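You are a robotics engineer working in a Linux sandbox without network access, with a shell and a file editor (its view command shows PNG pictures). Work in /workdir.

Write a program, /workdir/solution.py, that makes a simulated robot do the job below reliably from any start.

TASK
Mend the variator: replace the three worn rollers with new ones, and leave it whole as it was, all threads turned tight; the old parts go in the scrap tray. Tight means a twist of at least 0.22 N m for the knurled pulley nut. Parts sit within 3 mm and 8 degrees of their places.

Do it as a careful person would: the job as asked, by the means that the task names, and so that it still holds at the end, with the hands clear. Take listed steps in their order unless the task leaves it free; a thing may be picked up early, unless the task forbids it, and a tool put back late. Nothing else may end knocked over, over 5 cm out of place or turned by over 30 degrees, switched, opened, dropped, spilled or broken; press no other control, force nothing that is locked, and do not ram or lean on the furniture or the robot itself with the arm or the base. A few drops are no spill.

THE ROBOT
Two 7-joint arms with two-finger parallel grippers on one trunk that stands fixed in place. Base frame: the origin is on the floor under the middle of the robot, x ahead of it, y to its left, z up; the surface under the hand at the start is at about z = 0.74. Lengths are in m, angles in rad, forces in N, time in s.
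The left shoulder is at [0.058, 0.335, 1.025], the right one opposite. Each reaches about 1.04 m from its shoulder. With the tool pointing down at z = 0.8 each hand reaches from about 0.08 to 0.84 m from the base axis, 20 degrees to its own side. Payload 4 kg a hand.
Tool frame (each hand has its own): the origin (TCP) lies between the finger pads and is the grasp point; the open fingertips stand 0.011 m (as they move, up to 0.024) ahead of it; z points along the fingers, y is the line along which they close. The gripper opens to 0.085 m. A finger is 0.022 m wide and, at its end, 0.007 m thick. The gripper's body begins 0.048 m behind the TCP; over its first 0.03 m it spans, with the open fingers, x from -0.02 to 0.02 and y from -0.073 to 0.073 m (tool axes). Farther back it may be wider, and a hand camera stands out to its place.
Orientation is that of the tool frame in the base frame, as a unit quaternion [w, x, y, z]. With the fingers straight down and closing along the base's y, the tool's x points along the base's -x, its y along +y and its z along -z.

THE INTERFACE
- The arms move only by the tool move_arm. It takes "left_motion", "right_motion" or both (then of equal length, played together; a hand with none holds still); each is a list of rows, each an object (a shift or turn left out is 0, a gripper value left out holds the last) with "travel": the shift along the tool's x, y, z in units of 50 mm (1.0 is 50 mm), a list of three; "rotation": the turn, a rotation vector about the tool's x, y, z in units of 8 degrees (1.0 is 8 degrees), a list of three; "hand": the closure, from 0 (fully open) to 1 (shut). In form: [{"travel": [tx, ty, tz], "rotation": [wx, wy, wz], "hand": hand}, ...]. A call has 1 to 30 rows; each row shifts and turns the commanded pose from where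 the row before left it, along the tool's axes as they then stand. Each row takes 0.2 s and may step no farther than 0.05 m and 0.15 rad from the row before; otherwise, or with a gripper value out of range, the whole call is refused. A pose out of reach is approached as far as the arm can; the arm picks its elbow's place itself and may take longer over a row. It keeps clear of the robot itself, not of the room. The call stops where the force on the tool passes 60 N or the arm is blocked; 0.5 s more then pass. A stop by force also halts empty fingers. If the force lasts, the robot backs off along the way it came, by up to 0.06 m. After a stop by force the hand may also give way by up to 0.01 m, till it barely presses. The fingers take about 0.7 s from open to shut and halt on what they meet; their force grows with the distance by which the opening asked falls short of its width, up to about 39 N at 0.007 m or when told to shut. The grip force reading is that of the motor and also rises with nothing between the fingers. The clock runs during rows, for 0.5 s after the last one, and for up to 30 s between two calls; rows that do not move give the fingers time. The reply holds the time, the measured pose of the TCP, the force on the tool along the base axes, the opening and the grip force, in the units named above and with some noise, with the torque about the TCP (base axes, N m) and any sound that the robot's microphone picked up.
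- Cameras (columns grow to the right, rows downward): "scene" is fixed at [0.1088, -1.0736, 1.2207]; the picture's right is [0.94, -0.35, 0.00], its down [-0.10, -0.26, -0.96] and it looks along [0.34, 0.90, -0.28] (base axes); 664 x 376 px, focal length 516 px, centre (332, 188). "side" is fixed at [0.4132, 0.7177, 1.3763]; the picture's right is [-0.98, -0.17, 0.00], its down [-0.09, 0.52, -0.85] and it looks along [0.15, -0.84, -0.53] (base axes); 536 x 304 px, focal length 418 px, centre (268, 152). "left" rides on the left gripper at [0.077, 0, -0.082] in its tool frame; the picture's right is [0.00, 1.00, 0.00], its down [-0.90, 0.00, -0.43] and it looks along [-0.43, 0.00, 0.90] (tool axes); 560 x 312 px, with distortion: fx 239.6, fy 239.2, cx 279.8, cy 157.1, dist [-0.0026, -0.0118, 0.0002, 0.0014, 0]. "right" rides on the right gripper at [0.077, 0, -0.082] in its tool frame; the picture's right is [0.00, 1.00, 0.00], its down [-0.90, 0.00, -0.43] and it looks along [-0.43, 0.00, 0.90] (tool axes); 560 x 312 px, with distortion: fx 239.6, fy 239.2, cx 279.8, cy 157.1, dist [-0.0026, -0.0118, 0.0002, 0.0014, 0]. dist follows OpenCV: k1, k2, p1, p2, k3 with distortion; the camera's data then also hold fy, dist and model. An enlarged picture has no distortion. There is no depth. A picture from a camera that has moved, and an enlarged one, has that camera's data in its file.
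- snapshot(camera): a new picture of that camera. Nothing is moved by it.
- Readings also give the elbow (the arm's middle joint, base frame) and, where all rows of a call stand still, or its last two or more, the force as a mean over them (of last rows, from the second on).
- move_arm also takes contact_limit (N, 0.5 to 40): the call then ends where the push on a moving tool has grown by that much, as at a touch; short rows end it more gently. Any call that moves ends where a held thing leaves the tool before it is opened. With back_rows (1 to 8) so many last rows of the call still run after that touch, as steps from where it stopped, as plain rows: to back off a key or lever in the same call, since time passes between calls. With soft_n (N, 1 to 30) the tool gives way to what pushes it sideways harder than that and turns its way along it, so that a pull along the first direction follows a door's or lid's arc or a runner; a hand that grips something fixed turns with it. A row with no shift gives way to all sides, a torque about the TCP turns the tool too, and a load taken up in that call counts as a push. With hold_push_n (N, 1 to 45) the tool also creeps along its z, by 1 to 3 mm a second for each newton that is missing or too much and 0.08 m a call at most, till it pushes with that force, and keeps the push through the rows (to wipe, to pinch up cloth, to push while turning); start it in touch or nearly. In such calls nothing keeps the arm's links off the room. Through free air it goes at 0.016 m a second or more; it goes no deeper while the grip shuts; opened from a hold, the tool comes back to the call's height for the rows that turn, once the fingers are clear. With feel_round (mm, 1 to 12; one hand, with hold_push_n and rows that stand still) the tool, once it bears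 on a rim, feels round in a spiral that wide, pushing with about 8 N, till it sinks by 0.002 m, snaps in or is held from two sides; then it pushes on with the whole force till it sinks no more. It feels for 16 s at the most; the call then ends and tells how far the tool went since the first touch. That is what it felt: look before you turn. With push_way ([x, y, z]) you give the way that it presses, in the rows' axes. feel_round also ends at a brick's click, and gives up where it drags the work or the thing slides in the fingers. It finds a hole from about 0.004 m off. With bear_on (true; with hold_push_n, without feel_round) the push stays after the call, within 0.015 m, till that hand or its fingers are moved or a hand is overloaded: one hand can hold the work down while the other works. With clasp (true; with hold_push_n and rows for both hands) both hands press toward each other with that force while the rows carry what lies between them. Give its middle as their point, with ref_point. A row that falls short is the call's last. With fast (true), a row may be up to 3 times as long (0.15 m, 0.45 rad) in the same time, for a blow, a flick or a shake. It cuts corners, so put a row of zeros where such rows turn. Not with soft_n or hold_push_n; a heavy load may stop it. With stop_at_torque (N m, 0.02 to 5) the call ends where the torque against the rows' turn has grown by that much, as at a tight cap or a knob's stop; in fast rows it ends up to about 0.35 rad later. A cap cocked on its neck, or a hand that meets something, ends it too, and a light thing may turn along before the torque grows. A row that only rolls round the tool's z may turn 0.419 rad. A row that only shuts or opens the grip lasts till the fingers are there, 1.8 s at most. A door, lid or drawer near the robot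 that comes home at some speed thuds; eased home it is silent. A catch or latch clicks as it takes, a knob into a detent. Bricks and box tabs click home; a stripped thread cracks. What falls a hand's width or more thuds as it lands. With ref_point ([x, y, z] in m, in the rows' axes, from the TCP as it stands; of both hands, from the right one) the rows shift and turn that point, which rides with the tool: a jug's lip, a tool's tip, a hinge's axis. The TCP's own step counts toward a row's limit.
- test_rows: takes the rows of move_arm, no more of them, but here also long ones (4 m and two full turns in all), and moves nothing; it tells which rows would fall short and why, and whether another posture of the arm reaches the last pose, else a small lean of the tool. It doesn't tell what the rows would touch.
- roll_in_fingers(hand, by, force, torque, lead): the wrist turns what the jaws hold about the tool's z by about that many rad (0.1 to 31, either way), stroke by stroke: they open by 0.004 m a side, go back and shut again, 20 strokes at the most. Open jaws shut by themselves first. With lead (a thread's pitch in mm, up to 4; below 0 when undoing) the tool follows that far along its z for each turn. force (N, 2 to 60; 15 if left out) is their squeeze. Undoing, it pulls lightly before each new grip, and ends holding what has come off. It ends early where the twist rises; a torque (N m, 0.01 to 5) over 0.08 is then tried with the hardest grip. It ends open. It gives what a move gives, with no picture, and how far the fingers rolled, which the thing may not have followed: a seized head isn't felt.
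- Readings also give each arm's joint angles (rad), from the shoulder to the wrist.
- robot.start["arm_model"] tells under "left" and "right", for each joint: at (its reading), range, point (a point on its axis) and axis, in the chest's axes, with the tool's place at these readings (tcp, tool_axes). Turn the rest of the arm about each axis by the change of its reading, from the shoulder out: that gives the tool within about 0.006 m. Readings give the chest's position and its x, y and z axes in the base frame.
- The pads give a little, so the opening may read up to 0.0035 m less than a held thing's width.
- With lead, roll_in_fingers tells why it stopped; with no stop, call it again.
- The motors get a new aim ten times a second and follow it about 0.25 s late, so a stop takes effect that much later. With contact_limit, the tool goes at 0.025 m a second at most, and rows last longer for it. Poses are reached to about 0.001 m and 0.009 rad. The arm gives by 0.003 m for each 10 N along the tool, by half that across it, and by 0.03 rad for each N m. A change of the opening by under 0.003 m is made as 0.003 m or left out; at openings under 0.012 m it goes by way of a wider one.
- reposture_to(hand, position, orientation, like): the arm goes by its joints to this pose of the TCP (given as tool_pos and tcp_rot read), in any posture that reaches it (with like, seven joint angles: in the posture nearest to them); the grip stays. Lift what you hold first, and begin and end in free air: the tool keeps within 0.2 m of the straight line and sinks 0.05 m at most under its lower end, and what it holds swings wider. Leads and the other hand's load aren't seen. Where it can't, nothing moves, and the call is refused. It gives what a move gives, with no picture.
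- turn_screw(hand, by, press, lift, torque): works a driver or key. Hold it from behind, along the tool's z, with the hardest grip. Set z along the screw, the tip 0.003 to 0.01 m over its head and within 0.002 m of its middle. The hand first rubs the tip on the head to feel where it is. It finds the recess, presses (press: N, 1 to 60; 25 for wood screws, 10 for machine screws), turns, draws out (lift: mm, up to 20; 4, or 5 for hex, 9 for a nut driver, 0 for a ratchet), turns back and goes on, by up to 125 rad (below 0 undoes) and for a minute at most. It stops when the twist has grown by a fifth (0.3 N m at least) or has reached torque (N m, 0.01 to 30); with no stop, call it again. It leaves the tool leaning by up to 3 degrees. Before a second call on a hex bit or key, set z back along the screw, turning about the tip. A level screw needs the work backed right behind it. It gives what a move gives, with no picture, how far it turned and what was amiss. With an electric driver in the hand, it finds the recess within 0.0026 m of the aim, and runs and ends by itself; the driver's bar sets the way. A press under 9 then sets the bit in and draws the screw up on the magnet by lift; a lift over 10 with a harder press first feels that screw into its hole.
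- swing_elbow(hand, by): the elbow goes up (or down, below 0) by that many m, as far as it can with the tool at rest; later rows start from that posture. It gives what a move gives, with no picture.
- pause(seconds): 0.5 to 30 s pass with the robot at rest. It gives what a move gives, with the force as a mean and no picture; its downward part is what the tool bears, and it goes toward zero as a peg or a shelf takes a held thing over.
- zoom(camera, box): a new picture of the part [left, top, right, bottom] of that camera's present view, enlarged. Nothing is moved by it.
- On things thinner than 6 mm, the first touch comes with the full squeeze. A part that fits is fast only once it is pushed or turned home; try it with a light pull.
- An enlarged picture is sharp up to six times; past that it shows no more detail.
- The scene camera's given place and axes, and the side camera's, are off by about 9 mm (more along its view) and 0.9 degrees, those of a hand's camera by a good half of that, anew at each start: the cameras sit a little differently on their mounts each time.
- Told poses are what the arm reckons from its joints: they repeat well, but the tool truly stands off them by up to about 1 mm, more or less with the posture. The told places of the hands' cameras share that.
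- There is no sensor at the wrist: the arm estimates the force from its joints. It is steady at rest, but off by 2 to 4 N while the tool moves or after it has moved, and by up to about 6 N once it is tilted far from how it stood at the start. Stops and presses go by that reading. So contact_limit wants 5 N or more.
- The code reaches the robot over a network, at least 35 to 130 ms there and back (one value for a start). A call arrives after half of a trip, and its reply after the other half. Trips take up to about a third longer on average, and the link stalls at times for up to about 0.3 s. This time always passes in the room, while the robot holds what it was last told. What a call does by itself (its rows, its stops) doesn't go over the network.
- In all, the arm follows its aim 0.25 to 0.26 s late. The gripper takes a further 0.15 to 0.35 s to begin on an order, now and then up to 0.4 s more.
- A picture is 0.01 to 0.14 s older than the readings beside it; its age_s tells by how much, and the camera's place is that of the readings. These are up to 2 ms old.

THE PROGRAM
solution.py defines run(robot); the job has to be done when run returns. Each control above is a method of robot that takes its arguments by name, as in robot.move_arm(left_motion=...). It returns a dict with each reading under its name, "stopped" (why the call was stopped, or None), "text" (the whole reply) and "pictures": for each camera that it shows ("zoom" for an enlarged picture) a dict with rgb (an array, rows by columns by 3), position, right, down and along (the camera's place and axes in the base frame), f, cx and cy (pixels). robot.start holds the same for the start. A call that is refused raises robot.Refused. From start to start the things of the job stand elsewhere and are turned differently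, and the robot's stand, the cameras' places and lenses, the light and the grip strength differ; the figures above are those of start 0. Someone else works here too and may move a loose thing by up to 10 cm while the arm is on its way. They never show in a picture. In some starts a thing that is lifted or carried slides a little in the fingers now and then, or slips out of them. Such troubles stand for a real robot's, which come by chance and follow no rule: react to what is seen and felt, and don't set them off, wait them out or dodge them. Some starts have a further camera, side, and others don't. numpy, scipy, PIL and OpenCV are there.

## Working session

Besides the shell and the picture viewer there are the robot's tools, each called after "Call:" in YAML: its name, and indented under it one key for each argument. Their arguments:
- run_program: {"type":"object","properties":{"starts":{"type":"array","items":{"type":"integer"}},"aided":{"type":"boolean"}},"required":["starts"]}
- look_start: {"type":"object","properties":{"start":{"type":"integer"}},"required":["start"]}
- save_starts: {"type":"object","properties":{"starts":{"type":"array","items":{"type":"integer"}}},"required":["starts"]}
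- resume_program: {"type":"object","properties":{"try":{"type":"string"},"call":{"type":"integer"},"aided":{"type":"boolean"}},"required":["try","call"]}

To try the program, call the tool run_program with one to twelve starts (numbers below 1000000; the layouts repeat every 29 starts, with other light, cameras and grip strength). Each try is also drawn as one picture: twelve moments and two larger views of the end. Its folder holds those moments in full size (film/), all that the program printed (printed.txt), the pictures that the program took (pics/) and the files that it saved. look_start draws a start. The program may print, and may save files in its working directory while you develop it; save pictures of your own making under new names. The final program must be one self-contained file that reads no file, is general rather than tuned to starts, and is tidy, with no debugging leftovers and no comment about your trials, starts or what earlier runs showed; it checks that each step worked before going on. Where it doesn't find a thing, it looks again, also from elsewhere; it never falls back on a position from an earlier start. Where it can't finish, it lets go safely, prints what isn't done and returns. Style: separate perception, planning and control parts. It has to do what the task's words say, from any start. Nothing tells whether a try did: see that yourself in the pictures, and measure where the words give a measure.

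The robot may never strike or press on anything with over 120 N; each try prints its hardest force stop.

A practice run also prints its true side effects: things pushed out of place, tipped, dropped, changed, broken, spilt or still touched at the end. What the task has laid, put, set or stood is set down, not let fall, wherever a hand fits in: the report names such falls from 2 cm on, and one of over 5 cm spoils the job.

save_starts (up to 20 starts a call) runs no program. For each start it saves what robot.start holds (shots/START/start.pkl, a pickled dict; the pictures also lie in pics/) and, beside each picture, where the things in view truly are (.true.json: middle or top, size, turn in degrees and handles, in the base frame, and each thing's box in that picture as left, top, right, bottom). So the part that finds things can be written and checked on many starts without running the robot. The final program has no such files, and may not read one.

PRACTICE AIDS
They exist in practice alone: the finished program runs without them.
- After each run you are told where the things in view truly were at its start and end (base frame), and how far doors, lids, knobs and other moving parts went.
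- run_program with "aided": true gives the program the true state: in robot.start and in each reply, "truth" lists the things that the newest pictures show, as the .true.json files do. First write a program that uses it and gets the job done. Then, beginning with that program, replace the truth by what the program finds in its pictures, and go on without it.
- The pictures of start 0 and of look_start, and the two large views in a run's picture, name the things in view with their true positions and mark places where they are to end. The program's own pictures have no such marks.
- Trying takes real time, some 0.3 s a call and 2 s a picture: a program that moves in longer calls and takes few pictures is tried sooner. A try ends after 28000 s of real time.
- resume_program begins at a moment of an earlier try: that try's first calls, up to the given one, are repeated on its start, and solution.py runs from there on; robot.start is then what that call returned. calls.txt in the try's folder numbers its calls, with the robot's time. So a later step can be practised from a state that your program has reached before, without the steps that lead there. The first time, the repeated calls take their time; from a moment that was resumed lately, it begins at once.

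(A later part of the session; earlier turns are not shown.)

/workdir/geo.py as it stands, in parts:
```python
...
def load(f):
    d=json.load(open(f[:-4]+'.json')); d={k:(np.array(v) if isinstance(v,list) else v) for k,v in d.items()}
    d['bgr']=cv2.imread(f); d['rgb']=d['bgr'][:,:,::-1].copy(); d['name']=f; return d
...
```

```bash
cd /workdir; cat lib.py; echo ------; cat e1.py; echo -----; cat t1.py; echo ----; cat summ.py; python3 summ.py | head -80
```

```text
import numpy as np, cv2, time
from scipy.spatial.transform import Rotation as Rot

def q2R(q):
    return Rot.from_quat([q[1], q[2], q[3], q[0]]).as_matrix()
def R2q(R):
    x,y,z,w = Rot.from_matrix(R).as_quat(); return [float(w),float(x),float(y),float(z)]
DOWN = np.diag([-1.0, 1.0, -1.0])
def Rz(a): return Rot.from_rotvec([0,0,a]).as_matrix()
def down(yaw=0.0, pitch=0.0):
    return Rz(yaw) @ DOWN @ Rot.from_rotvec([0,pitch,0]).as_matrix()

class Arm:
    def __init__(s, robot, side, state):
        s.robot=robot; s.side=side; s.state=state
    @property
    def last(s): return s.state['last']
    @property
    def p(s): return np.array(s.last[s.side+'_tool_pos'])
    @property
    def R(s): return q2R(s.last[s.side+'_tcp_rot'])
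    def rows(s, p1, R1, p0=None, R0=None, step=0.04, ang=0.13, hand=None):
        p0 = s.p if p0 is None else p0; R0 = s.R if R0 is None else R0
        rv = Rot.from_matrix(R0.T@R1).as_rotvec()
        n = max(1,int(np.ceil(max(np.linalg.norm(p1-p0)/step, np.linalg.norm(rv)/ang))))
        rows=[]; R=R0
        for i in range(n):
            r={'travel':(R.T@(p1-p0)/n/0.05).tolist(),'rotation':(rv/n/np.radians(8)).tolist()}
            if hand is not None: r['hand']=hand
            rows.append(r); R=R@Rot.from_rotvec(rv/n).as_matrix()
        return rows
    def send(s, rows, **kw):
        for i in range(0,len(rows),30):
            r = s.robot.move_arm(**{s.side+'_motion':rows[i:i+30]}, **kw)
            s.state['last']=r
            if r['stopped']: print('STOPPED', r['stopped']); break
        return r
    def go(s,p,R=None,step=0.04,hand=None,**kw):
        R = s.R if R is None else R
        return s.send(s.rows(np.array(p,float),R,step=step,hand=hand),**kw)
def show(r,side='left',tag=''):
    print(' ',tag,'t',r.get('time'),'p',r[side+'_tool_pos'],'F',r[side+'_contact_force'],'T',r[side+'_wrist_torque'],'w',r[side+'_grip_width'],'g',r[side+'_grasp_force'],r['stopped'])
    extra=[l for l in r['text'].split('\n') if not l.startswith(('left_','right_','chest','time','left joints','right joints'))]
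    if extra: print('    ',extra)
def tru(r,*names):
    for t in r.get('truth',[]):
        if any(n in t['name'] for n in names) and 'centre' in t: print('     TRUE',t['name'],t['centre'],t['yaw'],t['tilt'])
def pix(p,X):
    d=np.array(X)-p['position']; z=d@p['along']
    return np.array([p['cx']+p['f']*(d@p['right'])/z, p['cy']+p['f']*(d@p['down'])/z]), z
def camof(arm):
    R=arm.R
    return dict(position=arm.p+R@[0.077,0,-0.082],right=R@[0,1,0],down=R@[-0.903,0,-0.43],along=R@[-0.43,0,0.903],f=239.6,cx=279.8,cy=157.1)
def zoomat(robot,name,cam,X,half,W=560,H=312):
    (u,v),z=pix(cam,X); h=min(cam['f']*half/z,H/2); w=h*W/H
    u=np.clip(u,w,W-w); v=np.clip(v,h,H-h)
    return robot.zoom(camera=name,box=[float(u-w),float(v-h),float(u+w),float(v+h)])
def turn_to(arm,p,yaw0,yaw1,pitch=0.0,hand=None):
    n=int(np.ceil(abs(yaw1-yaw0)/1.5)) or 1
    p0=arm.p; R0=arm.R; rows=[]
    ps=[p0+(np.array(p)-p0)*(i+1)/n for i in range(n)]
    for i in range(n):
        R1=down(yaw0+(yaw1-yaw0)*(i+1)/n,pitch)
        rows+=arm.rows(ps[i],R1,p0,R0,hand=hand); p0,R0=ps[i],R1
    return arm.send(rows)
------
def run(robot):
    st={'last':robot.start}
    L=Arm(robot,'left',st); Rr=Arm(robot,'right',st)
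    st['last']=robot.pause(seconds=0.5)
    def pr(tag,r=None):
        r=L.last; print(tag,r['time'],r['left_tool_pos'],r['left_contact_force'],r['left_wrist_torque'],r['left_grip_width'],r['left_joint angles'][6],r['stopped'] and r['stopped'][:60])
    C=np.array([0.6605,0.06,0])
    L.send([{'hand':0.48}]); 
    yaw=np.arctan2(-L.R[1,0],-L.R[0,0])%(2*np.pi)
    turn_to(L,C+[0,0,0.862],yaw,np.pi); L.go(C+[0,0,0.862],down(np.pi)); pr('at')
    for i in range(4):
        r=robot.roll_in_fingers(hand='left',by=20,force=20,torque=0.35,lead=1.25); st['last']=r
        show(r,'left'); print(r['left_joint angles'])
        tru(robot.zoom(camera='scene',box=[355,175,400,205]),'nut')
        if r['stopped']: break
    L.go([0.6605,0.06,0.857]); L.send([{'hand':1}]); L.send([{}]*3); pr('grip')
    for i in range(8):
        L.send([{'rotation':[0,0,0.01/np.radians(8)]},{}]); pr('+'); print(L.last['left_tcp_rot'])
    tru(robot.zoom(camera='scene',box=[355,175,400,205]),'nut')
    for i in range(18):
        L.send([{'rotation':[0,0,-0.01/np.radians(8)]},{}]); print('-',L.last['left_wrist_torque'][2],L.last['left_joint angles'][6])
    tru(robot.zoom(camera='scene',box=[355,175,400,205]),'nut')
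-----
import pickle, json, time
exec(open('src/a_geom.py').read()+open('src/b_percep.py').read())
np.set_printoptions(precision=3,suppress=True,linewidth=170)
for s in range(29):
    d=pickle.load(open(f'shots/{s}/start.pkl','rb')); t=json.load(open(f'shots/{s}/pics/000_scene.true.json'))['things']
    V=[th['centre'] for th in t if 'nut' in th['name']][0]; out=f'{s}'
    for cam in ('left','right'):
        p=d['pictures'][cam]; q=d[cam+'_tcp_rot']; tool=Pose(d[cam+'_tool_pos'],Rotation.from_quat([*q[1:],q[0]]).as_matrix())
        t0=time.time(); v=View(p,Eye(p,tool),0.085); pose,sc=spot_variator(v)
        out+=f'  | {None if pose is None else np.round((pose.p-V)[:2]*1000)} {None if pose is None else round(np.degrees(pose.yaw))} {sc:.2f}'
    print(out)
----
import pickle, json, glob, numpy as np
for s in range(29):
    d=pickle.load(open(f'shots/{s}/start.pkl','rb'))
    t=json.load(open(f'shots/{s}/pics/000_scene.true.json'))['things']
    print('---',s, d['left_tool_pos'], d['right_tool_pos'], d['chest position'], list(d['pictures']), d['pictures']['left']['rgb'].shape, d['pictures']['left']['f'])
    out=[]
    for th in sorted(t,key=lambda x:x['name']):
        if 'centre' in th:
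            n=''.join(w[0] for w in th['name'].split())
            out.append(f"{n}({th['centre'][0]:.3f},{th['centre'][1]:.3f},{th['centre'][2]:.3f}|{th['yaw']:.0f}" + (f"|t{th['tilt']}" if th['tilt'] else '')+')')
    print(' '.join(out))
--- 0 [0.4927, 0.2292, 1.0309] [0.5006, -0.2117, 1.061] [0.0002, 0.0, 1.0247] ['scene', 'right', 'left', 'side'] (312, 560, 3) 239.6
br(0.551,0.081,0.751|71) br(0.798,-0.014,0.751|172) br(0.418,-0.157,0.751|-13) kpn(0.660,0.060,0.838|-90) rp(0.661,0.060,0.822|-90) rc(0.590,-0.160,0.745|-90) rc(0.730,0.280,0.745|-90) rc(0.780,-0.160,0.745|-90) st(0.696,-0.126,0.754|-94) wr(0.660,0.022,0.801|-90) wr(0.627,0.079,0.801|150) yr(0.660,0.098,0.801|90) yr(0.627,0.041,0.801|-150)
--- 1 [0.472, 0.2689, 1.0633] [0.449, -0.0983, 1.0944] [0.0, -0.0, 1.0248] ['scene', 'right', 'left', 'side'] (312, 560, 3) 239.6
br(0.465,-0.079,0.751|-81) br(0.725,0.151,0.751|-142) br(0.522,0.063,0.751|-66|t22) kpn(0.610,0.110,0.838|-90) rp(0.611,0.110,0.822|-90) rc(0.540,-0.110,0.745|-90) rc(0.680,0.330,0.745|-90) rc(0.730,-0.110,0.745|-90) st(0.635,-0.139,0.754|-91) wr(0.577,0.129,0.801|150) yr(0.610,0.148,0.801|90) yr(0.577,0.091,0.801|-150)
--- 2 [0.4719, 0.2686, 1.0801] [0.4464, -0.1111, 1.0807] [-0.0001, -0.0, 1.0249] ['scene', 'right', 'left', 'side'] (312, 560, 3) 239.6
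br(0.518,0.109,0.752|-7|t57) br(0.400,-0.059,0.751|81) br(0.464,-0.003,0.751|-47) kpn(0.610,0.110,0.838|-90) rp(0.611,0.110,0.822|-90) rc(0.540,-0.110,0.745|-90) rc(0.680,0.330,0.745|-90) rc(0.730,-0.110,0.745|-90) st(0.638,-0.120,0.754|-102) wr(0.610,0.072,0.801|-90) yr(0.643,0.091,0.801|-30) yr(0.577,0.091,0.801|-150)
--- 3 [0.4373, 0.3226, 1.0696] [0.4514, -0.0866, 1.0729] [0.0, 0.0002, 1.0248] ['scene', 'right', 'left', 'side'] (312, 560, 3) 239.6
br(0.400,0.062,0.751|-32) br(0.731,0.202,0.751|28) br(0.577,-0.117,0.751|-158) kpn(0.610,0.210,0.838|-90) rp(0.611,0.210,0.822|-90) rc(0.540,-0.010,0.745|-90) rc(0.680,0.430,0.745|-90) rc(0.730,-0.010,0.745|-90) st(0.635,-0.004,0.754|-107) wr(0.610,0.172,0.801|-90) yr(0.577,0.191,0.801|-150)
--- 4 [0.4211, 0.1842, 1.0887] [0.5018, -0.2067, 1.0496] [0.0, 0.0, 1.0248] ['scene', 'right', 'left', 'side'] (312, 560, 3) 239.6
br(0.516,-0.013,0.751|-109) br(0.632,0.170,0.751|-142) br(0.548,0.121,0.751|-51) kpn(0.660,0.060,0.838|-90) rp(0.661,0.060,0.822|-90) rc(0.590,-0.160,0.745|-90) rc(0.780,-0.160,0.745|-90) st(0.668,-0.123,0.754|-91) wr(0.627,0.079,0.801|150) yr(0.660,0.098,0.801|90) yr(0.627,0.041,0.801|-150)
--- 5 [0.4842, 0.2467, 1.0244] [0.451, -0.0894, 1.0924] [0.0, 0.0002, 1.0247] ['scene', 'right', 'left', 'side'] (312, 560, 3) 239.6
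br(0.563,0.252,0.751|104) br(0.481,0.077,0.751|55) br(0.689,0.008,0.751|85) kpn(0.610,0.110,0.838|-90) rp(0.611,0.110,0.822|-90) rc(0.680,0.330,0.745|-90) rc(0.540,-0.110,0.745|-90) rc(0.730,-0.110,0.745|-90) st(0.643,-0.098,0.754|-89) wr(0.610,0.072,0.801|-90) wr(0.577,0.129,0.801|150) yr(0.577,0.091,0.801|-150)
--- 6 [0.4306, 0.1623, 1.1332] [0.5032, -0.2047, 1.0507] [0.0001, -0.0001, 1.0248] ['scene', 'right', 'left', 'side'] (312, 560, 3) 239.6
br(0.755,-0.223,0.751|119) br(0.516,-0.144,0.751|-29) br(0.547,0.063,0.751|77) kpn(0.660,0.110,0.838|-90) rp(0.661,0.110,0.822|-90) rc(0.590,-0.110,0.745|-90) rc(0.780,-0.110,0.745|-90) st(0.682,-0.119,0.754|-93) wr(0.660,0.072,0.801|-90) yr(0.627,0.091,0.801|-150)
--- 7 [0.4816, 0.2504, 1.0678] [0.4436, -0.1217, 1.1009] [-0.0001, -0.0, 1.025] ['scene', 'right', 'left', 'side'] (312, 560, 3) 239.6
br(0.596,0.047,0.751|-115) br(0.414,-0.089,0.751|26) br(0.538,-0.073,0.751|62) kpn(0.660,0.160,0.838|-90) rp(0.661,0.160,0.822|-90) rc(0.590,-0.060,0.745|-90) rc(0.730,0.380,0.745|-90) st(0.683,-0.043,0.754|-99) wr(0.627,0.179,0.801|150) yr(0.660,0.198,0.801|90) yr(0.627,0.141,0.801|-150)
--- 8 [0.397, 0.2321, 1.1212] [0.5224, -0.1464, 1.0304] [0.0, -0.0001, 1.0249] ['scene', 'right', 'left', 'side'] (312, 560, 3) 239.6
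br(0.439,0.056,0.751|-110) br(0.760,0.138,0.751|-131) br(0.539,0.010,0.751|-158) kpn(0.610,0.110,0.838|-90) rp(0.610,0.110,0.822|-90) rc(0.540,-0.110,0.745|-90) rc(0.730,-0.110,0.745|-90) st(0.651,-0.082,0.754|-89) wr(0.610,0.072,0.801|-90) yr(0.577,0.091,0.801|-150)
--- 9 [0.4259, 0.1733, 1.0585] [0.4119, -0.2049, 1.0997] [-0.0, 0.0, 1.0248] ['scene', 'right', 'left', 'side'] (312, 560, 3) 239.6
br(0.714,0.112,0.751|-43) br(0.421,-0.064,0.751|30) br(0.684,-0.028,0.751|15) kpn(0.610,0.060,0.838|-90) rp(0.611,0.060,0.822|-90) rc(0.540,-0.160,0.745|-90) rc(0.680,0.280,0.745|-90) st(0.642,-0.168,0.754|-100) wr(0.610,0.022,0.801|-90) yr(0.577,0.041,0.801|-150)
--- 10 [0.4324, 0.1559, 1.0689] [0.4367, -0.1463, 1.118] [0.0, -0.0001, 1.0248] ['scene', 'right', 'left', 'side'] (312, 560, 3) 239.6
br(0.775,-0.029,0.751|159) br(0.548,0.012,0.751|-92) br(0.765,0.020,0.751|-12) kpn(0.660,0.060,0.838|-90) rp(0.661,0.060,0.822|-90) rc(0.590,-0.160,0.745|-90) wr(0.660,0.022,0.801|-90) wr(0.627,0.079,0.801|150) yr(0.627,0.041,0.801|-150)
--- 11 [0.4246, 0.176, 1.1203] [0.4305, -0.1614, 1.1319] [0.0001, -0.0001, 1.0247] ['scene', 'right', 'left', 'side'] (312, 560, 3) 239.6
br(0.821,0.080,0.751|152) br(0.494,0.033,0.751|-155) br(0.548,0.024,0.751|114) kpn(0.710,0.110,0.838|-90) rp(0.710,0.110,0.822|-90) rc(0.640,-0.110,0.745|-90) wr(0.677,0.129,0.801|150) yr(0.710,0.148,0.801|90)
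--- 12 [0.4346, 0.1484, 1.0776] [0.4096, -0.2095, 1.1181] [0.0, 0.0001, 1.0248] ['scene', 'right', 'left', 'side'] (312, 560, 3) 239.6
br(0.460,-0.127,0.751|-82) br(0.410,-0.158,0.751|-96) br(0.368,-0.161,0.751|150) kpn(0.610,0.010,0.838|-90) rp(0.610,0.010,0.822|-90) rc(0.540,-0.210,0.745|-90) rc(0.680,0.230,0.745|-90) st(0.626,-0.179,0.754|-82) wr(0.610,-0.028,0.801|-90) wr(0.577,0.029,0.801|150) yr(0.610,0.048,0.801|90) yr(0.577,-0.009,0.801|-150)
--- 13 [0.4685, 0.2753, 1.0948] [0.4421, -0.1258, 1.0578] [-0.0001, -0.0, 1.0247] ['scene', 'right', 'left', 'side'] (312, 560, 3) 239.6
br(0.506,-0.102,0.751|-38) br(0.767,0.194,0.751|12) br(0.564,-0.011,0.751|-118) kpn(0.660,0.110,0.838|-90) rp(0.660,0.110,0.822|-90) rc(0.590,-0.110,0.745|-90) rc(0.730,0.330,0.745|-90) st(0.688,-0.102,0.754|-94) wr(0.627,0.129,0.801|150) yr(0.660,0.148,0.801|90) yr(0.627,0.091,0.801|-150)
--- 14 [0.3851, 0.2511, 1.1266] [0.4501, -0.0931, 1.0758] [0.0001, -0.0, 1.0249] ['scene', 'right', 'left', 'side'] (312, 560, 3) 239.6
br(0.625,0.206,0.751|128) br(0.569,0.017,0.751|28) br(0.549,0.089,0.751|47) kpn(0.660,0.110,0.838|-90) rp(0.661,0.110,0.822|-90) rc(0.590,-0.110,0.745|-90) st(0.688,-0.087,0.754|-83) wr(0.627,0.129,0.801|150) yr(0.660,0.148,0.801|90) yr(0.627,0.091,0.801|-150)
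--- 15 [0.4284, 0.1673, 1.0829] [0.4431, -0.1237, 1.0571] [-0.0, -0.0, 1.0249] ['scene', 'right', 'left', 'side'] (312, 560, 3) 239.6
br(0.643,-0.199,0.751|93) br(0.798,0.009,0.751|162) br(0.565,-0.008,0.751|166) kpn(0.660,0.110,0.838|-90) rp(0.660,0.110,0.822|-90) rc(0.590,-0.110,0.745|-90) st(0.690,-0.052,0.754|-94) wr(0.627,0.129,0.801|150) yr(0.660,0.148,0.801|90) yr(0.627,0.091,0.801|-150)
--- 16 [0.4836, 0.248, 1.0737] [0.4351, -0.1486, 1.0714] [-0.0, 0.0002, 1.0248] ['scene', 'right', 'left', 'side'] (312, 560, 3) 239.6
br(0.669,0.217,0.751|-56) br(0.554,0.022,0.751|-9) br(0.498,0.098,0.751|1) kpn(0.660,0.110,0.838|-90) rp(0.661,0.110,0.822|-90) rc(0.590,-0.110,0.745|-90) rc(0.730,0.330,0.745|-90) st(0.687,-0.088,0.754|-100) wr(0.627,0.129,0.801|150) yr(0.660,0.148,0.801|90) yr(0.627,0.091,0.801|-150)
--- 17 [0.4191, 0.1884, 1.131] [0.4495, -0.0936, 1.07] [0.0001, 0.0, 1.0248] ['scene', 'right', 'left', 'side'] (312, 560, 3) 239.6
br(0.534,-0.150,0.751|33) br(0.651,-0.127,0.751|-112) br(0.513,0.197,0.751|99) kpn(0.660,0.160,0.838|-90) rp(0.661,0.160,0.822|-90) rc(0.590,-0.060,0.745|-90) st(0.674,-0.029,0.754|-84) wr(0.660,0.122,0.801|-90) yr(0.627,0.141,0.801|-150)
--- 18 [0.4076, 0.213, 1.096] [0.5154, -0.1713, 1.0392] [-0.0001, 0.0001, 1.0247] ['scene', 'right', 'left', 'side'] (312, 560, 3) 239.6
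br(0.594,0.172,0.751|165) br(0.403,0.045,0.751|-100) br(0.498,-0.011,0.751|150) kpn(0.610,0.060,0.838|-90) rp(0.611,0.060,0.822|-90) rc(0.540,-0.160,0.745|-90) rc(0.730,-0.160,0.745|-90) st(0.640,-0.113,0.754|-92) wr(0.577,0.079,0.801|150) yr(0.610,0.098,0.801|90) yr(0.577,0.041,0.801|-150)
--- 19 [0.3973, 0.2316, 1.1238] [0.4357, -0.1457, 1.0672] [-0.0001, -0.0001, 1.0247] ['scene', 'right', 'left', 'side'] (312, 560, 3) 239.6
br(0.503,-0.027,0.752|-36|t58) br(0.581,-0.162,0.751|-100) br(0.700,0.098,0.751|-27) kpn(0.660,0.210,0.838|-90) rp(0.660,0.210,0.822|-90) rc(0.591,-0.004,0.745|-101) st(0.693,-0.032,0.754|-98) wr(0.660,0.172,0.801|-90) yr(0.627,0.191,0.801|-150)
--- 20 [0.4999, 0.2145, 1.0594] [0.4294, -0.1637, 1.1223] [-0.0, 0.0001, 1.025] ['scene', 'right', 'left', 'side'] (312, 560, 3) 239.6
br(0.513,-0.014,0.751|71) br(0.408,-0.125,0.751|-171) br(0.490,0.077,0.751|-154) kpn(0.610,0.060,0.838|-90) rp(0.610,0.060,0.822|-90) rc(0.680,0.280,0.745|-90) rc(0.540,-0.160,0.745|-90) st(0.627,-0.105,0.754|-101) wr(0.610,0.022,0.801|-90) wr(0.577,0.079,0.801|150) yr(0.610,0.098,0.801|90) yr(0.577,0.041,0.801|-150)
--- 21 [0.3856, 0.2496, 1.1284] [0.4379, -0.139, 1.1011] [0.0, -0.0, 1.0248] ['scene', 'right', 'left', 'side'] (312, 560, 3) 239.6
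br(0.635,0.044,0.751|-20) br(0.405,-0.061,0.751|31) br(0.540,-0.209,0.751|62) kpn(0.660,0.160,0.838|-90) rp(0.660,0.160,0.822|-90) rc(0.590,-0.060,0.745|-90) st(0.686,-0.062,0.754|-96) wr(0.660,0.122,0.801|-90) yr(0.627,0.141,0.801|-150)
--- 22 [0.4196, 0.1877, 1.1146] [0.4406, -0.1328, 1.0759] [-0.0002, -0.0, 1.0249] ['scene', 'right', 'left', 'side'] (312, 560, 3) 239.6
br(0.746,0.074,0.751|163) br(0.407,-0.159,0.749|3|t90) br(0.501,0.161,0.751|80) kpn(0.610,0.060,0.838|-90) rp(0.610,0.060,0.822|-90) rc(0.417,-0.062,0.745|-104) rc(0.730,-0.160,0.745|-90) st(0.646,-0.166,0.754|-90) wr(0.610,0.022,0.801|-90) wr(0.577,0.079,0.801|150) yr(0.610,0.098,0.801|90) yr(0.577,0.041,0.801|-150)
--- 23 [0.4363, 0.1449, 1.0464] [0.4288, -0.1656, 1.0655] [-0.0001, 0.0001, 1.0247] ['scene', 'right', 'left', 'side'] (312, 560, 3) 239.6
br(0.763,0.049,0.751|-88) br(0.789,-0.041,0.751|25) br(0.753,-0.134,0.751|5) kpn(0.660,-0.040,0.838|-90) rp(0.661,-0.040,0.822|-90) rc(0.590,-0.260,0.745|-90) rc(0.730,0.180,0.745|-90) st(0.511,-0.073,0.754|-64) wr(0.660,-0.078,0.801|-90) yr(0.627,-0.059,0.801|-150)
--- 24 [0.4307, 0.1615, 1.1159] [0.4073, -0.2132, 1.1065] [-0.0001, -0.0002, 1.0247] ['scene', 'right', 'left', 'side'] (312, 560, 3) 239.6
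br(0.524,-0.216,0.751|77) br(0.634,0.175,0.751|49) br(0.480,-0.098,0.751|25) kpn(0.660,0.060,0.838|-90) rp(0.660,0.060,0.822|-90) rc(0.590,-0.160,0.745|-90) st(0.671,-0.186,0.754|87) wr(0.627,0.079,0.801|150) yr(0.660,0.098,0.801|90) yr(0.627,0.041,0.801|-150)
--- 25 [0.4508, 0.3038, 1.0952] [0.4376, -0.1407, 1.1078] [-0.0001, -0.0, 1.0249] ['scene', 'right', 'left', 'side'] (312, 560, 3) 239.6
br(0.550,0.076,0.751|82) br(0.680,-0.162,0.751|90) br(0.536,-0.172,0.751|-6) kpn(0.660,0.160,0.838|-90) rp(0.661,0.160,0.822|-90) rc(0.590,-0.060,0.745|-90) wr(0.660,0.122,0.801|-90) wr(0.627,0.179,0.801|150) yr(0.627,0.141,0.801|-150)
--- 26 [0.4185, 0.1906, 1.1302] [0.4454, -0.1149, 1.0818] [-0.0002, -0.0001, 1.0248] ['scene', 'right', 'left', 'side'] (312, 560, 3) 239.6
br(0.576,-0.182,0.751|-79) br(0.525,0.014,0.751|108) br(0.511,0.163,0.751|27) kpn(0.660,0.160,0.838|-90) rp(0.661,0.160,0.822|-90) rc(0.590,-0.060,0.745|-90) st(0.690,-0.084,0.754|-79) wr(0.660,0.122,0.801|-90) yr(0.693,0.141,0.801|-30) yr(0.627,0.141,0.801|-150)
--- 27 [0.4449, 0.3114, 1.0892] [0.4507, -0.0914, 1.0566] [0.0, 0.0001, 1.0249] ['scene', 'right', 'left', 'side'] (312, 560, 3) 239.6
br(0.626,-0.209,0.751|6) br(0.643,0.062,0.751|155) br(0.408,0.092,0.751|86) kpn(0.660,0.160,0.838|-90) rp(0.661,0.160,0.822|-90) rc(0.590,-0.060,0.745|-90) st(0.698,-0.033,0.754|-92) wr(0.660,0.122,0.801|-90) wr(0.627,0.179,0.801|150) yr(0.693,0.141,0.801|-30) yr(0.627,0.141,0.801|-150)
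--- 28 [0.485, 0.2442, 1.0242] [0.4339, -0.1524, 1.0766] [-0.0, 0.0, 1.0248] ['scene', 'right', 'left', 'side'] (312, 560, 3) 239.6
br(0.722,-0.213,0.751|134) br(0.723,0.247,0.751|151) br(0.527,0.047,0.751|-17) kpn(0.710,0.110,0.838|-90) rp(0.710,0.110,0.822|-90) rc(0.640,-0.110,0.745|-90) rc(0.780,0.330,0.745|-90) st(0.726,-0.109,0.754|-81) wr(0.710,0.072,0.801|-90) wr(0.677,0.129,0.801|150) yr(0.677,0.091,0.801|-150)
```

View /workdir/start0/pics/000_left.png

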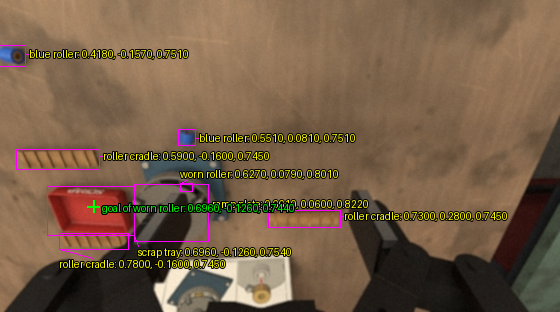

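View /workdir/start0/pics/000_scene.png

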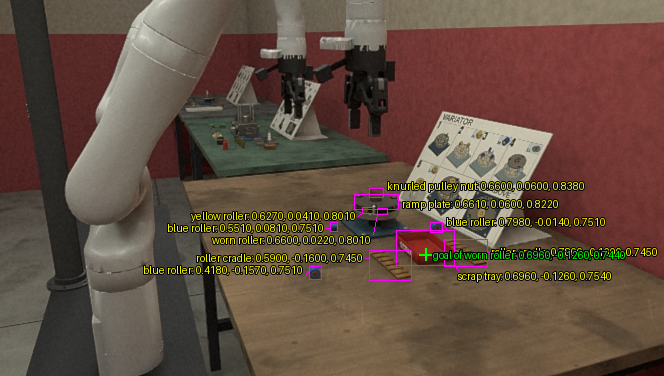

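```bash
cd /workdir; python3 - <<'E'
import pickle, numpy as np
d=pickle.load(open('shots/0/start.pkl','rb'))
for k,v in d.items():
    if k not in('pictures','text','arm_model'): print(k,v)
import json
print(json.dumps(d['arm_model'],indent=None))
print({k:(v if k!='rgb' else v.shape) for k,v in d['pictures']['left'].items()})
print({k:(v if k!='rgb' else v.shape) for k,v in d['pictures']['scene'].items()})
t=json.load(open('shots/0/pics/000_scene.true.json'))
print(t)
E
ls runs; cat runs/010_start0/printed.txt | head -60; cat runs/010_start0/calls.txt | head -20
```

```text
stopped None
time 0.0
left_tool_pos [0.4927, 0.2292, 1.0309]
left_tcp_rot [0.0, 0.0, 1.0, 0.0]
left_contact_force [0.0, 0.0, 0.0]
left_wrist_torque [0.0, 0.0, 0.0]
left_grip_width 0.0852
left_grasp_force 0.1
left_joint angles [-0.326, 0.471, -0.862, 1.47, 0.36, 1.367, 2.585]
left_elbow [0.2339, 0.3968, 1.4019]
right_tool_pos [0.5006, -0.2117, 1.061]
right_tcp_rot [0.001, 0.0, 1.0, 0.0]
right_contact_force [0.0, 0.0, 0.0]
right_wrist_torque [0.0, 0.0, 0.0]
right_grip_width 0.0852
right_grasp_force 0.1
right_joint angles [-0.319, 0.517, -0.979, 1.353, 0.424, 1.489, 2.512]
right_elbow [0.251, -0.4021, 1.3929]
chest position [0.0002, 0.0, 1.0247]
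chest axes [[1.0, 0.0, 0.0], [0.0, 1.0, 0.0], [0.0, 0.0, 1.0]]
{"left": {"at": [-0.32603, 0.47072, -0.86307, 1.46922, 0.35971, 1.36712, 2.58536], "range": [[-3.05433, 3.05433], [-2.19911, 2.19911], [-3.05433, 3.05433], [0.03491, 2.53073], [-3.05433, 3.05433], [-2.04204, 2.04204], [-3.05433, 3.05433]], "point": [[0.06, 0.33, -0.1284], [0.0583, 0.3351, 0.0], [0.1466, 0.3717, 0.1875], [0.2343, 0.3969, 0.3772], [0.4049, 0.2839, 0.3371], [0.4929, 0.2291, 0.3156], [0.4927, 0.229, 0.1481]], "axis": [[0.0, 0.0, -1.0], [-0.3203, 0.9473, 0.0], [0.4296, 0.1453, 0.8912], [0.4332, 0.8328, -0.3446], [0.8318, -0.5167, -0.2029], [0.5277, 0.8494, 0.0002], [-0.0005, 0.0005, -1.0]], "slides": [false, false, false, false, false, false, false], "tcp": [0.4926, 0.2291, 0.0061], "tool_axes": [[-1.0, -0.0003, 0.0005], [-0.0003, 1.0, 0.0005], [-0.0005, 0.0005, -1.0]]}, "right": {"at": [-0.31887, 0.51697, -0.97948, 1.35193, 0.42481, 1.48911, 2.51083], "range": [[-3.05433, 3.05433], [-2.19911, 2.19911], [-3.05433, 3.05433], [0.03491, 2.53073], [-3.05433, 3.05433], [-2.04204, 2.04204], [-3.05433, 3.05433]], "point": [[0.06, -0.33, -0.1284], [0.0583, -0.3351, 0.0], [0.1551, -0.3738, 0.1829], [0.2505, -0.4015, 0.3684], [0.4151, -0.2742, 0.3543], [0.5003, -0.2119, 0.3458], [0.5004, -0.2116, 0.1783]], "axis": [[0.0, 0.0, 1.0], [0.3135, 0.9496, 0.0], [-0.4693, 0.155, -0.8693], [-0.5106, 0.7556, 0.4104], [-0.8051, -0.5877, 0.0802], [-0.5896, 0.8077, -0.0005], [-0.0014, -0.0005, 1.0]], "slides": [false, false, false, false, false, false, false], "tcp": [0.5006, -0.2116, 0.0363], "tool_axes": [[-1.0, 0.0003, -0.0014], [0.0003, 1.0, 0.0005], [0.0014, 0.0005, -1.0]]}}
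{'position': array([0.4166, 0.2289, 1.1123]), 'right': array([-1.e-03,  1.e+00,  4.e-04]), 'down': array([9.029e-01, 8.000e-04, 4.300e-01]), 'along': array([ 4.300e-01,  8.000e-04, -9.029e-01]), 'f': 239.6, 'cx': 279.8, 'cy': 157.1, 'fy': 239.2, 'dist': array([-0.0026, -0.0118,  0.0002,  0.0014,  0.    ]), 'model': 'radial', 'age_s': 0.131, 'rgb': (312, 560, 3)}
{'position': array([ 0.1088, -1.0736,  1.2207]), 'right': array([ 0.9352, -0.3541,  0.    ]), 'down': array([-0.0991, -0.2616, -0.9601]), 'along': array([ 0.34  ,  0.8979, -0.2798]), 'f': 516.5, 'cx': 332.0, 'cy': 188.0, 'age_s': 0.117, 'rgb': (376, 664, 3)}
{'time_s': 0.0, 'things': [{'name': 'blue roller', 'centre': [0.551, 0.081, 0.751], 'size': [0.023, 0.018, 0.023], 'yaw': 71.0, 'tilt': 0, 'foot_top_z': [0.74, 0.763], 'box': [330, 222, 337, 231]}, {'name': 'blue roller', 'centre': [0.798, -0.014, 0.751], 'size': [0.023, 0.018, 0.023], 'yaw': 172.0, 'tilt': 0, 'foot_top_z': [0.74, 0.763], 'box': [430, 222, 442, 232]}, {'name': 'yellow roller', 'centre': [0.66, 0.098, 0.801], 'size': [0.023, 0.018, 0.023], 'yaw': 90.0, 'tilt': 0, 'foot_top_z': [0.79, 0.813]}, {'name': 'blue roller', 'centre': [0.418, -0.157, 0.751], 'size': [0.023, 0.018, 0.023], 'yaw': -13.0, 'tilt': 0, 'foot_top_z': [0.74, 0.763], 'box': [309, 266, 321, 279]}, {'name': 'yellow roller', 'centre': [0.627, 0.041, 0.801], 'size': [0.023, 0.018, 0.023], 'yaw': -150.0, 'tilt': 0, 'foot_top_z': [0.79, 0.813], 'box': [362, 207, 373, 213]}, {'name': 'ramp plate', 'centre': [0.661, 0.06, 0.822], 'size': [0.114, 0.115, 0.017], 'yaw': -90.0, 'tilt': 0, 'foot_top_z': [0.814, 0.831], 'box': [354, 194, 398, 209]}, {'name': 'knurled pulley nut', 'centre': [0.66, 0.06, 0.838], 'size': [0.034, 0.034, 0.014], 'yaw': -90.0, 'tilt': 0, 'foot_top_z': [0.831, 0.845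], 'box': [369, 188, 383, 197]}, {'name': 'worn roller', 'centre': [0.66, 0.022, 0.801], 'size': [0.023, 0.018, 0.023], 'yaw': -90.0, 'tilt': 0, 'foot_top_z': [0.79, 0.813], 'box': [377, 208, 387, 214]}, {'name': 'worn roller', 'centre': [0.627, 0.079, 0.801], 'size': [0.023, 0.018, 0.023], 'yaw': 150.0, 'tilt': 0, 'foot_top_z': [0.79, 0.813]}, {'name': 'scrap tray', 'top': [0.696, -0.126, 0.744], 'size': [0.124, 0.084], 'yaw': -94.0}, {'name': 'roller cradle', 'centre': [0.59, -0.16, 0.745], 'size': [0.14, 0.032, 0.01], 'yaw': -90.0, 'tilt': 0, 'foot_top_z': [0.74, 0.75], 'box': [369, 250, 411, 280]}, {'name': 'roller cradle', 'centre': [0.73, 0.28, 0.745], 'size': [0.14, 0.032, 0.01], 'yaw': -90.0, 'tilt': 0, 'foot_top_z': [0.74, 0.75]}, {'name': 'scrap tray', 'centre': [0.696, -0.126, 0.754], 'size': [0.13, 0.09, 0.028], 'yaw': -94.0, 'tilt': 0, 'foot_top_z': [0.74, 0.768], 'box': [396, 230, 454, 265]}, {'name': 'roller cradle', 'centre': [0.78, -0.16, 0.745], 'size': [0.14, 0.032, 0.01], 'yaw': -90.0, 'tilt': 0, 'foot_top_z': [0.74, 0.75], 'box': [444, 239, 487, 266]}]}
003_start0
004_start0
005_start0
006_start0
007_start0
008_start0
009_start0
010_start0
at 405.5 [0.6605, 0.0603, 0.8624] [0.6, -0.7, 1.1] [0.15, 0.14, 0.01] 0.0448 -0.433 None
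   t 418.1 p [0.6606, 0.0598, 0.8622] F [0.3, -0.2, 0.2] T [0.05, 0.12, 0.02] w 0.0192 g 0.0 the twist at the wrist rose to the torque asked for
     ['fingers rolled: 0.297', 'strokes: 2', 'stopped: the twist at the wrist rose to the torque asked for']
[0.389, 1.002, -0.086, 0.833, 0.073, 1.306, -0.134]
     TRUE knurled pulley nut [0.539, 0.219, 0.747] 11.0 0
grip 421.2 [0.6607, 0.0597, 0.8566] [1.3, 0.9, 1.4] [-0.07, 0.31, 0.04] 0.0112 -0.138 None
+ 422.2 [0.6607, 0.0597, 0.8566] [0.9, 0.8, 0.9] [-0.12, 0.11, 0.44] 0.0112 -0.136 None
[0.0, 0.987, -0.16, 0.003]
+ 423.2 [0.6607, 0.0597, 0.8566] [0.9, 0.6, 0.8] [-0.05, 0.1, 0.48] 0.0112 -0.131 None
[0.0, 0.987, -0.162, 0.003]
+ 424.1 [0.6607, 0.0597, 0.8566] [0.4, 1.0, 1.3] [-0.23, 0.14, 0.51] 0.0112 -0.122 None
[0.0, 0.986, -0.168, 0.003]
+ 425.1 [0.6608, 0.0597, 0.8566] [0.9, 0.5, 0.8] [-0.16, 0.15, 0.53] 0.0112 -0.113 None
[-0.001, 0.985, -0.172, 0.002]
+ 426.1 [0.6608, 0.0596, 0.8566] [1.0, -0.2, 0.5] [-0.18, 0.27, 0.39] 0.0112 -0.099 None
[-0.001, 0.984, -0.18, 0.002]
+ 427.0 [0.6608, 0.0596, 0.8566] [1.1, -0.3, 1.4] [-0.18, 0.15, 0.38] 0.0112 -0.091 None
[-0.001, 0.983, -0.184, 0.002]
+ 428.0 [0.6608, 0.0596, 0.8566] [0.6, -0.7, 2.2] [0.04, 0.31, 0.21] 0.0116 -0.084 None
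[-0.001, 0.982, -0.188, 0.002]
+ 429.0 [0.6608, 0.0596, 0.8566] [0.9, -1.3, 0.9] [0.13, 0.29, 0.22] 0.0116 -0.075 None
[-0.001, 0.981, -0.193, 0.002]
     TRUE knurled pulley nut [0.539, 0.219, 0.747] 11.0 0
- 0.26 -0.073
- -0.12 -0.075
- -0.22 -0.079
- -0.21 -0.091
- -0.08 -0.103
- -0.2 -0.11
- -0.15 -0.122
- -0.21 -0.129
- -0.11 -0.141
- -0.2 -0.147
- -0.15 -0.159
- -0.17 -0.162
- -0.26 -0.173
- -0.28 -0.182
- -0.14 -0.192
- -0.32 -0.201
- -0.25 -0.209
- -0.27 -0.216
     TRUE knurled pulley nut [0.539, 0.219, 0.747] 11.0 0
1 0.1 s zoom
2 0.1 s zoom
3 0.2 s zoom
4 0.2 s zoom
5 1.4 s move_arm
6 3.4 s move_arm
7 4.5 s move_arm
8 4.6 s snapshot
9 5.9 s move_arm
10 6.0 s zoom
11 7.2 s move_arm
12 68.7 s roll_in_fingers
13 68.7 s zoom
14 131.4 s roll_in_fingers
15 131.4 s zoom
16 203.2 s roll_in_fingers
17 204.2 s pause
18 205.0 s move_arm
19 253.2 s roll_in_fingers
20 253.3 s zoom
```

```bash
cd /workdir; for r in 005 006 007 008 009; do echo == $r; grep -h -i -E "STOPPED|out of reach|\['" runs/${r}_start0/printed.txt | cut -c1-420 | sort | uniq -c | sort -rn | head -12; done; ls runs/007_start0/pics | head -50; ls runs/009_start0/pics | head -80
```

```text
== 005
      1 dict_keys(['stopped', 'text', 'time', 'left_tool_pos', 'left_tcp_rot', 'left_contact_force', 'left_mean force', 'left_wrist_torque', 'left_grip_width', 'left_grasp_force', 'left_joint angles', 'left_elbow', 'right_tool_pos', 'right_tcp_rot', 'right_contact_force', 'right_mean force', 'right_wrist_torque', 'right_grip_width', 'right_grasp_force', 'right_joint angles', 'right_elbow', 'chest position', 'chest axes', 'fi
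      1      ['fingers rolled: -6.004', 'strokes: 5']
      1      ['fingers rolled: -4.538', 'strokes: 2', 'stopped: it has come off its thread and is still held']
== 006
      1 STOPPED stopped in row 7 (left hand): the force on the tool changed by as much as was asked; the commanded pose now lies on the row's line, as far along as the tool got
      1 STOPPED stopped in row 6 (left hand): the force on the tool changed by as much as was asked; the commanded pose now lies on the row's line, as far along as the tool got
      1    t 296.3 p [0.6199, 0.2299, 0.7738] F [0.3, -1.2, -1.3] T [0.11, 0.03, 0.01] w 0.0296 g 39.3 stopped in row 6 (left hand): the force on the tool changed by as much as was asked; the commanded pose now lies on the row's line, as far along as the tool got
      1    t 281.6 p [0.5005, 0.2193, 0.7634] F [-0.3, -0.7, 2.2] T [0.06, 0.06, 0.03] w 0.0312 g 38.8 stopped in row 7 (left hand): the force on the tool changed by as much as was asked; the commanded pose now lies on the row's line, as far along as the tool got
      1      ['left hand out of reach, approached as far as the arm can: row 6 (row 6: joint 7 at its end (1 is at the shoulder); short by 0.009 m and 0.0 rad)']
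      1      ['left hand out of reach, approached as far as the arm can: row 4 (row 4: joint 7 at its end (1 is at the shoulder); short by 0.016 m and 0.0 rad)']
      1      ['left hand out of reach, approached as far as the arm can: row 3 (row 3: joint 7 at its end (1 is at the shoulder); short by 0.01 m and 0.017 rad)']
      1      ["stopped in row 7 (left hand): the force on the tool changed by as much as was asked; the commanded pose now lies on the row's line, as far along as the tool got"]
      1      ["stopped in row 6 (left hand): the force on the tool changed by as much as was asked; the commanded pose now lies on the row's line, as far along as the tool got"]
== 007
      1 {'stopped': None, 'text': 'left hand would fall short: row 1, 2 (row 1: joint 7 at its end (1 is at the shoulder); short by 0.199 m and 0.0 rad; no clear posture reaches the last pose from here)', 'left hand would fall short': 'row 1, 2 (row 1: joint 7 at its end (1 is at the shoulder); short by 0.199 m and 0.0 rad; no clear posture reaches the last pose from here)', 'pictures': {}}
== 008
      2 STOPPED stopped in row 10 (left hand): the force on the tool changed by as much as was asked; the commanded pose now lies on the row's line, as far along as the tool got
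      1 touch 340.8 [0.6603, 0.0235, 0.8247] [0.002, 0.708, 0.707, 0.001] [-1.3, -0.3, 0.7] [0.02, -0.03, 0.07] 0.018 stopped in row 10 (left hand):
      1 touch 330.8 [0.6603, 0.0239, 0.8225] [0.001, 0.708, 0.707, 0.001] [-0.3, 0.0, 1.5] [0.0, 0.06, 0.12] 0.0232 stopped in row 10 (left hand):
      1      ['left hand out of reach, approached as far as the arm can: row 1']
== 009
      1 touch 380.5 [0.6596, 0.0594, 0.8693] [0.0, -1.0, 0.9] [0.21, 0.15, 0.01] 0.0312 -0.417 stopped in row 6 (left hand): the force on the tool changed 
      1 touch 363.5 [0.6607, 0.0598, 0.8422] [0.0, 0.2, -1.4] [-0.05, 0.02, -0.06] 0.032 -0.419 stopped in row 13 (left hand): the force on the tool changed
      1 STOPPED stopped in row 6 (left hand): the force on the tool changed by as much as was asked; the commanded pose now lies on the row's line, as far along as the tool got
      1 STOPPED stopped in row 13 (left hand): the force on the tool changed by as much as was asked; the commanded pose now lies on the row's line, as far along as the tool got
065_zoom.json
065_zoom.png
066_zoom.json
066_zoom.png
068_zoom.json
068_zoom.png
069_zoom.json
069_zoom.png
071_zoom.json
071_zoom.png
072_zoom.json
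072_zoom.png
074_zoom.json
074_zoom.png
075_zoom.json
075_zoom.png
077_zoom.json
077_zoom.png
078_zoom.json
078_zoom.png
080_zoom.json
080_zoom.png
081_zoom.json
081_zoom.png
083_zoom.json
083_zoom.png
084_zoom.json
084_zoom.png
086_zoom.json
086_zoom.png
087_zoom.json
087_zoom.png
092_zoom.json
092_zoom.png
095_zoom.json
095_zoom.png
098_zoom.json
098_zoom.png
111_zoom.json
111_zoom.png
114_zoom.json
114_zoom.png
120_zoom.json
120_zoom.png
123_zoom.json
123_zoom.png
125_zoom.json
125_zoom.png
128_zoom.json
128_zoom.png
132_zoom.json
132_zoom.png
138_zoom.json
138_zoom.png
141_zoom.json
141_zoom.png
143_zoom.json
143_zoom.png
145_zoom.json
145_zoom.png
147_zoom.json
147_zoom.png
150_zoom.json
150_zoom.png
152_zoom.json
152_zoom.png
154_zoom.json
154_zoom.png
```

```bash
cd /workdir; cat mont.py; python3 mont.py 3 0.9 runs/007_start0/pics/{065,066,074,075,083,084}_zoom.png; ls runs/008_start0/pics | head -40; ls runs/008_start0
```

```text
import sys, cv2, numpy as np
def mont(files,out,cols=2,scale=1.0,label=True):
    ims=[cv2.imread(f) if isinstance(f,str) else f for f in files]
    ims=[cv2.resize(i,None,fx=scale,fy=scale,interpolation=cv2.INTER_CUBIC if scale>1 else cv2.INTER_AREA) for i in ims]
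    h=max(i.shape[0] for i in ims); w=max(i.shape[1] for i in ims)
    rows=(len(ims)+cols-1)//cols
    M=np.zeros((rows*h,cols*w,3),np.uint8)
    for k,i in enumerate(ims):
        y,x=(k//cols)*h,(k%cols)*w
        M[y:y+i.shape[0],x:x+i.shape[1]]=i
        if label and isinstance(files[k],str): cv2.putText(M,files[k].split('/')[-1][:-4],(x+3,y+12),0,0.4,(0,255,255),1)
    cv2.imwrite(out,M)
if __name__=='__main__':
    mont(sys.argv[3:],'/workdir/m.png',int(sys.argv[1]),float(sys.argv[2]))
090_zoom.json
090_zoom.png
098_zoom.json
098_zoom.png
099_zoom.json
099_zoom.png
102_zoom.json
102_zoom.png
107_zoom.json
107_zoom.png
calls.txt
film
film.png
pics
printed.txt
solution.py
```

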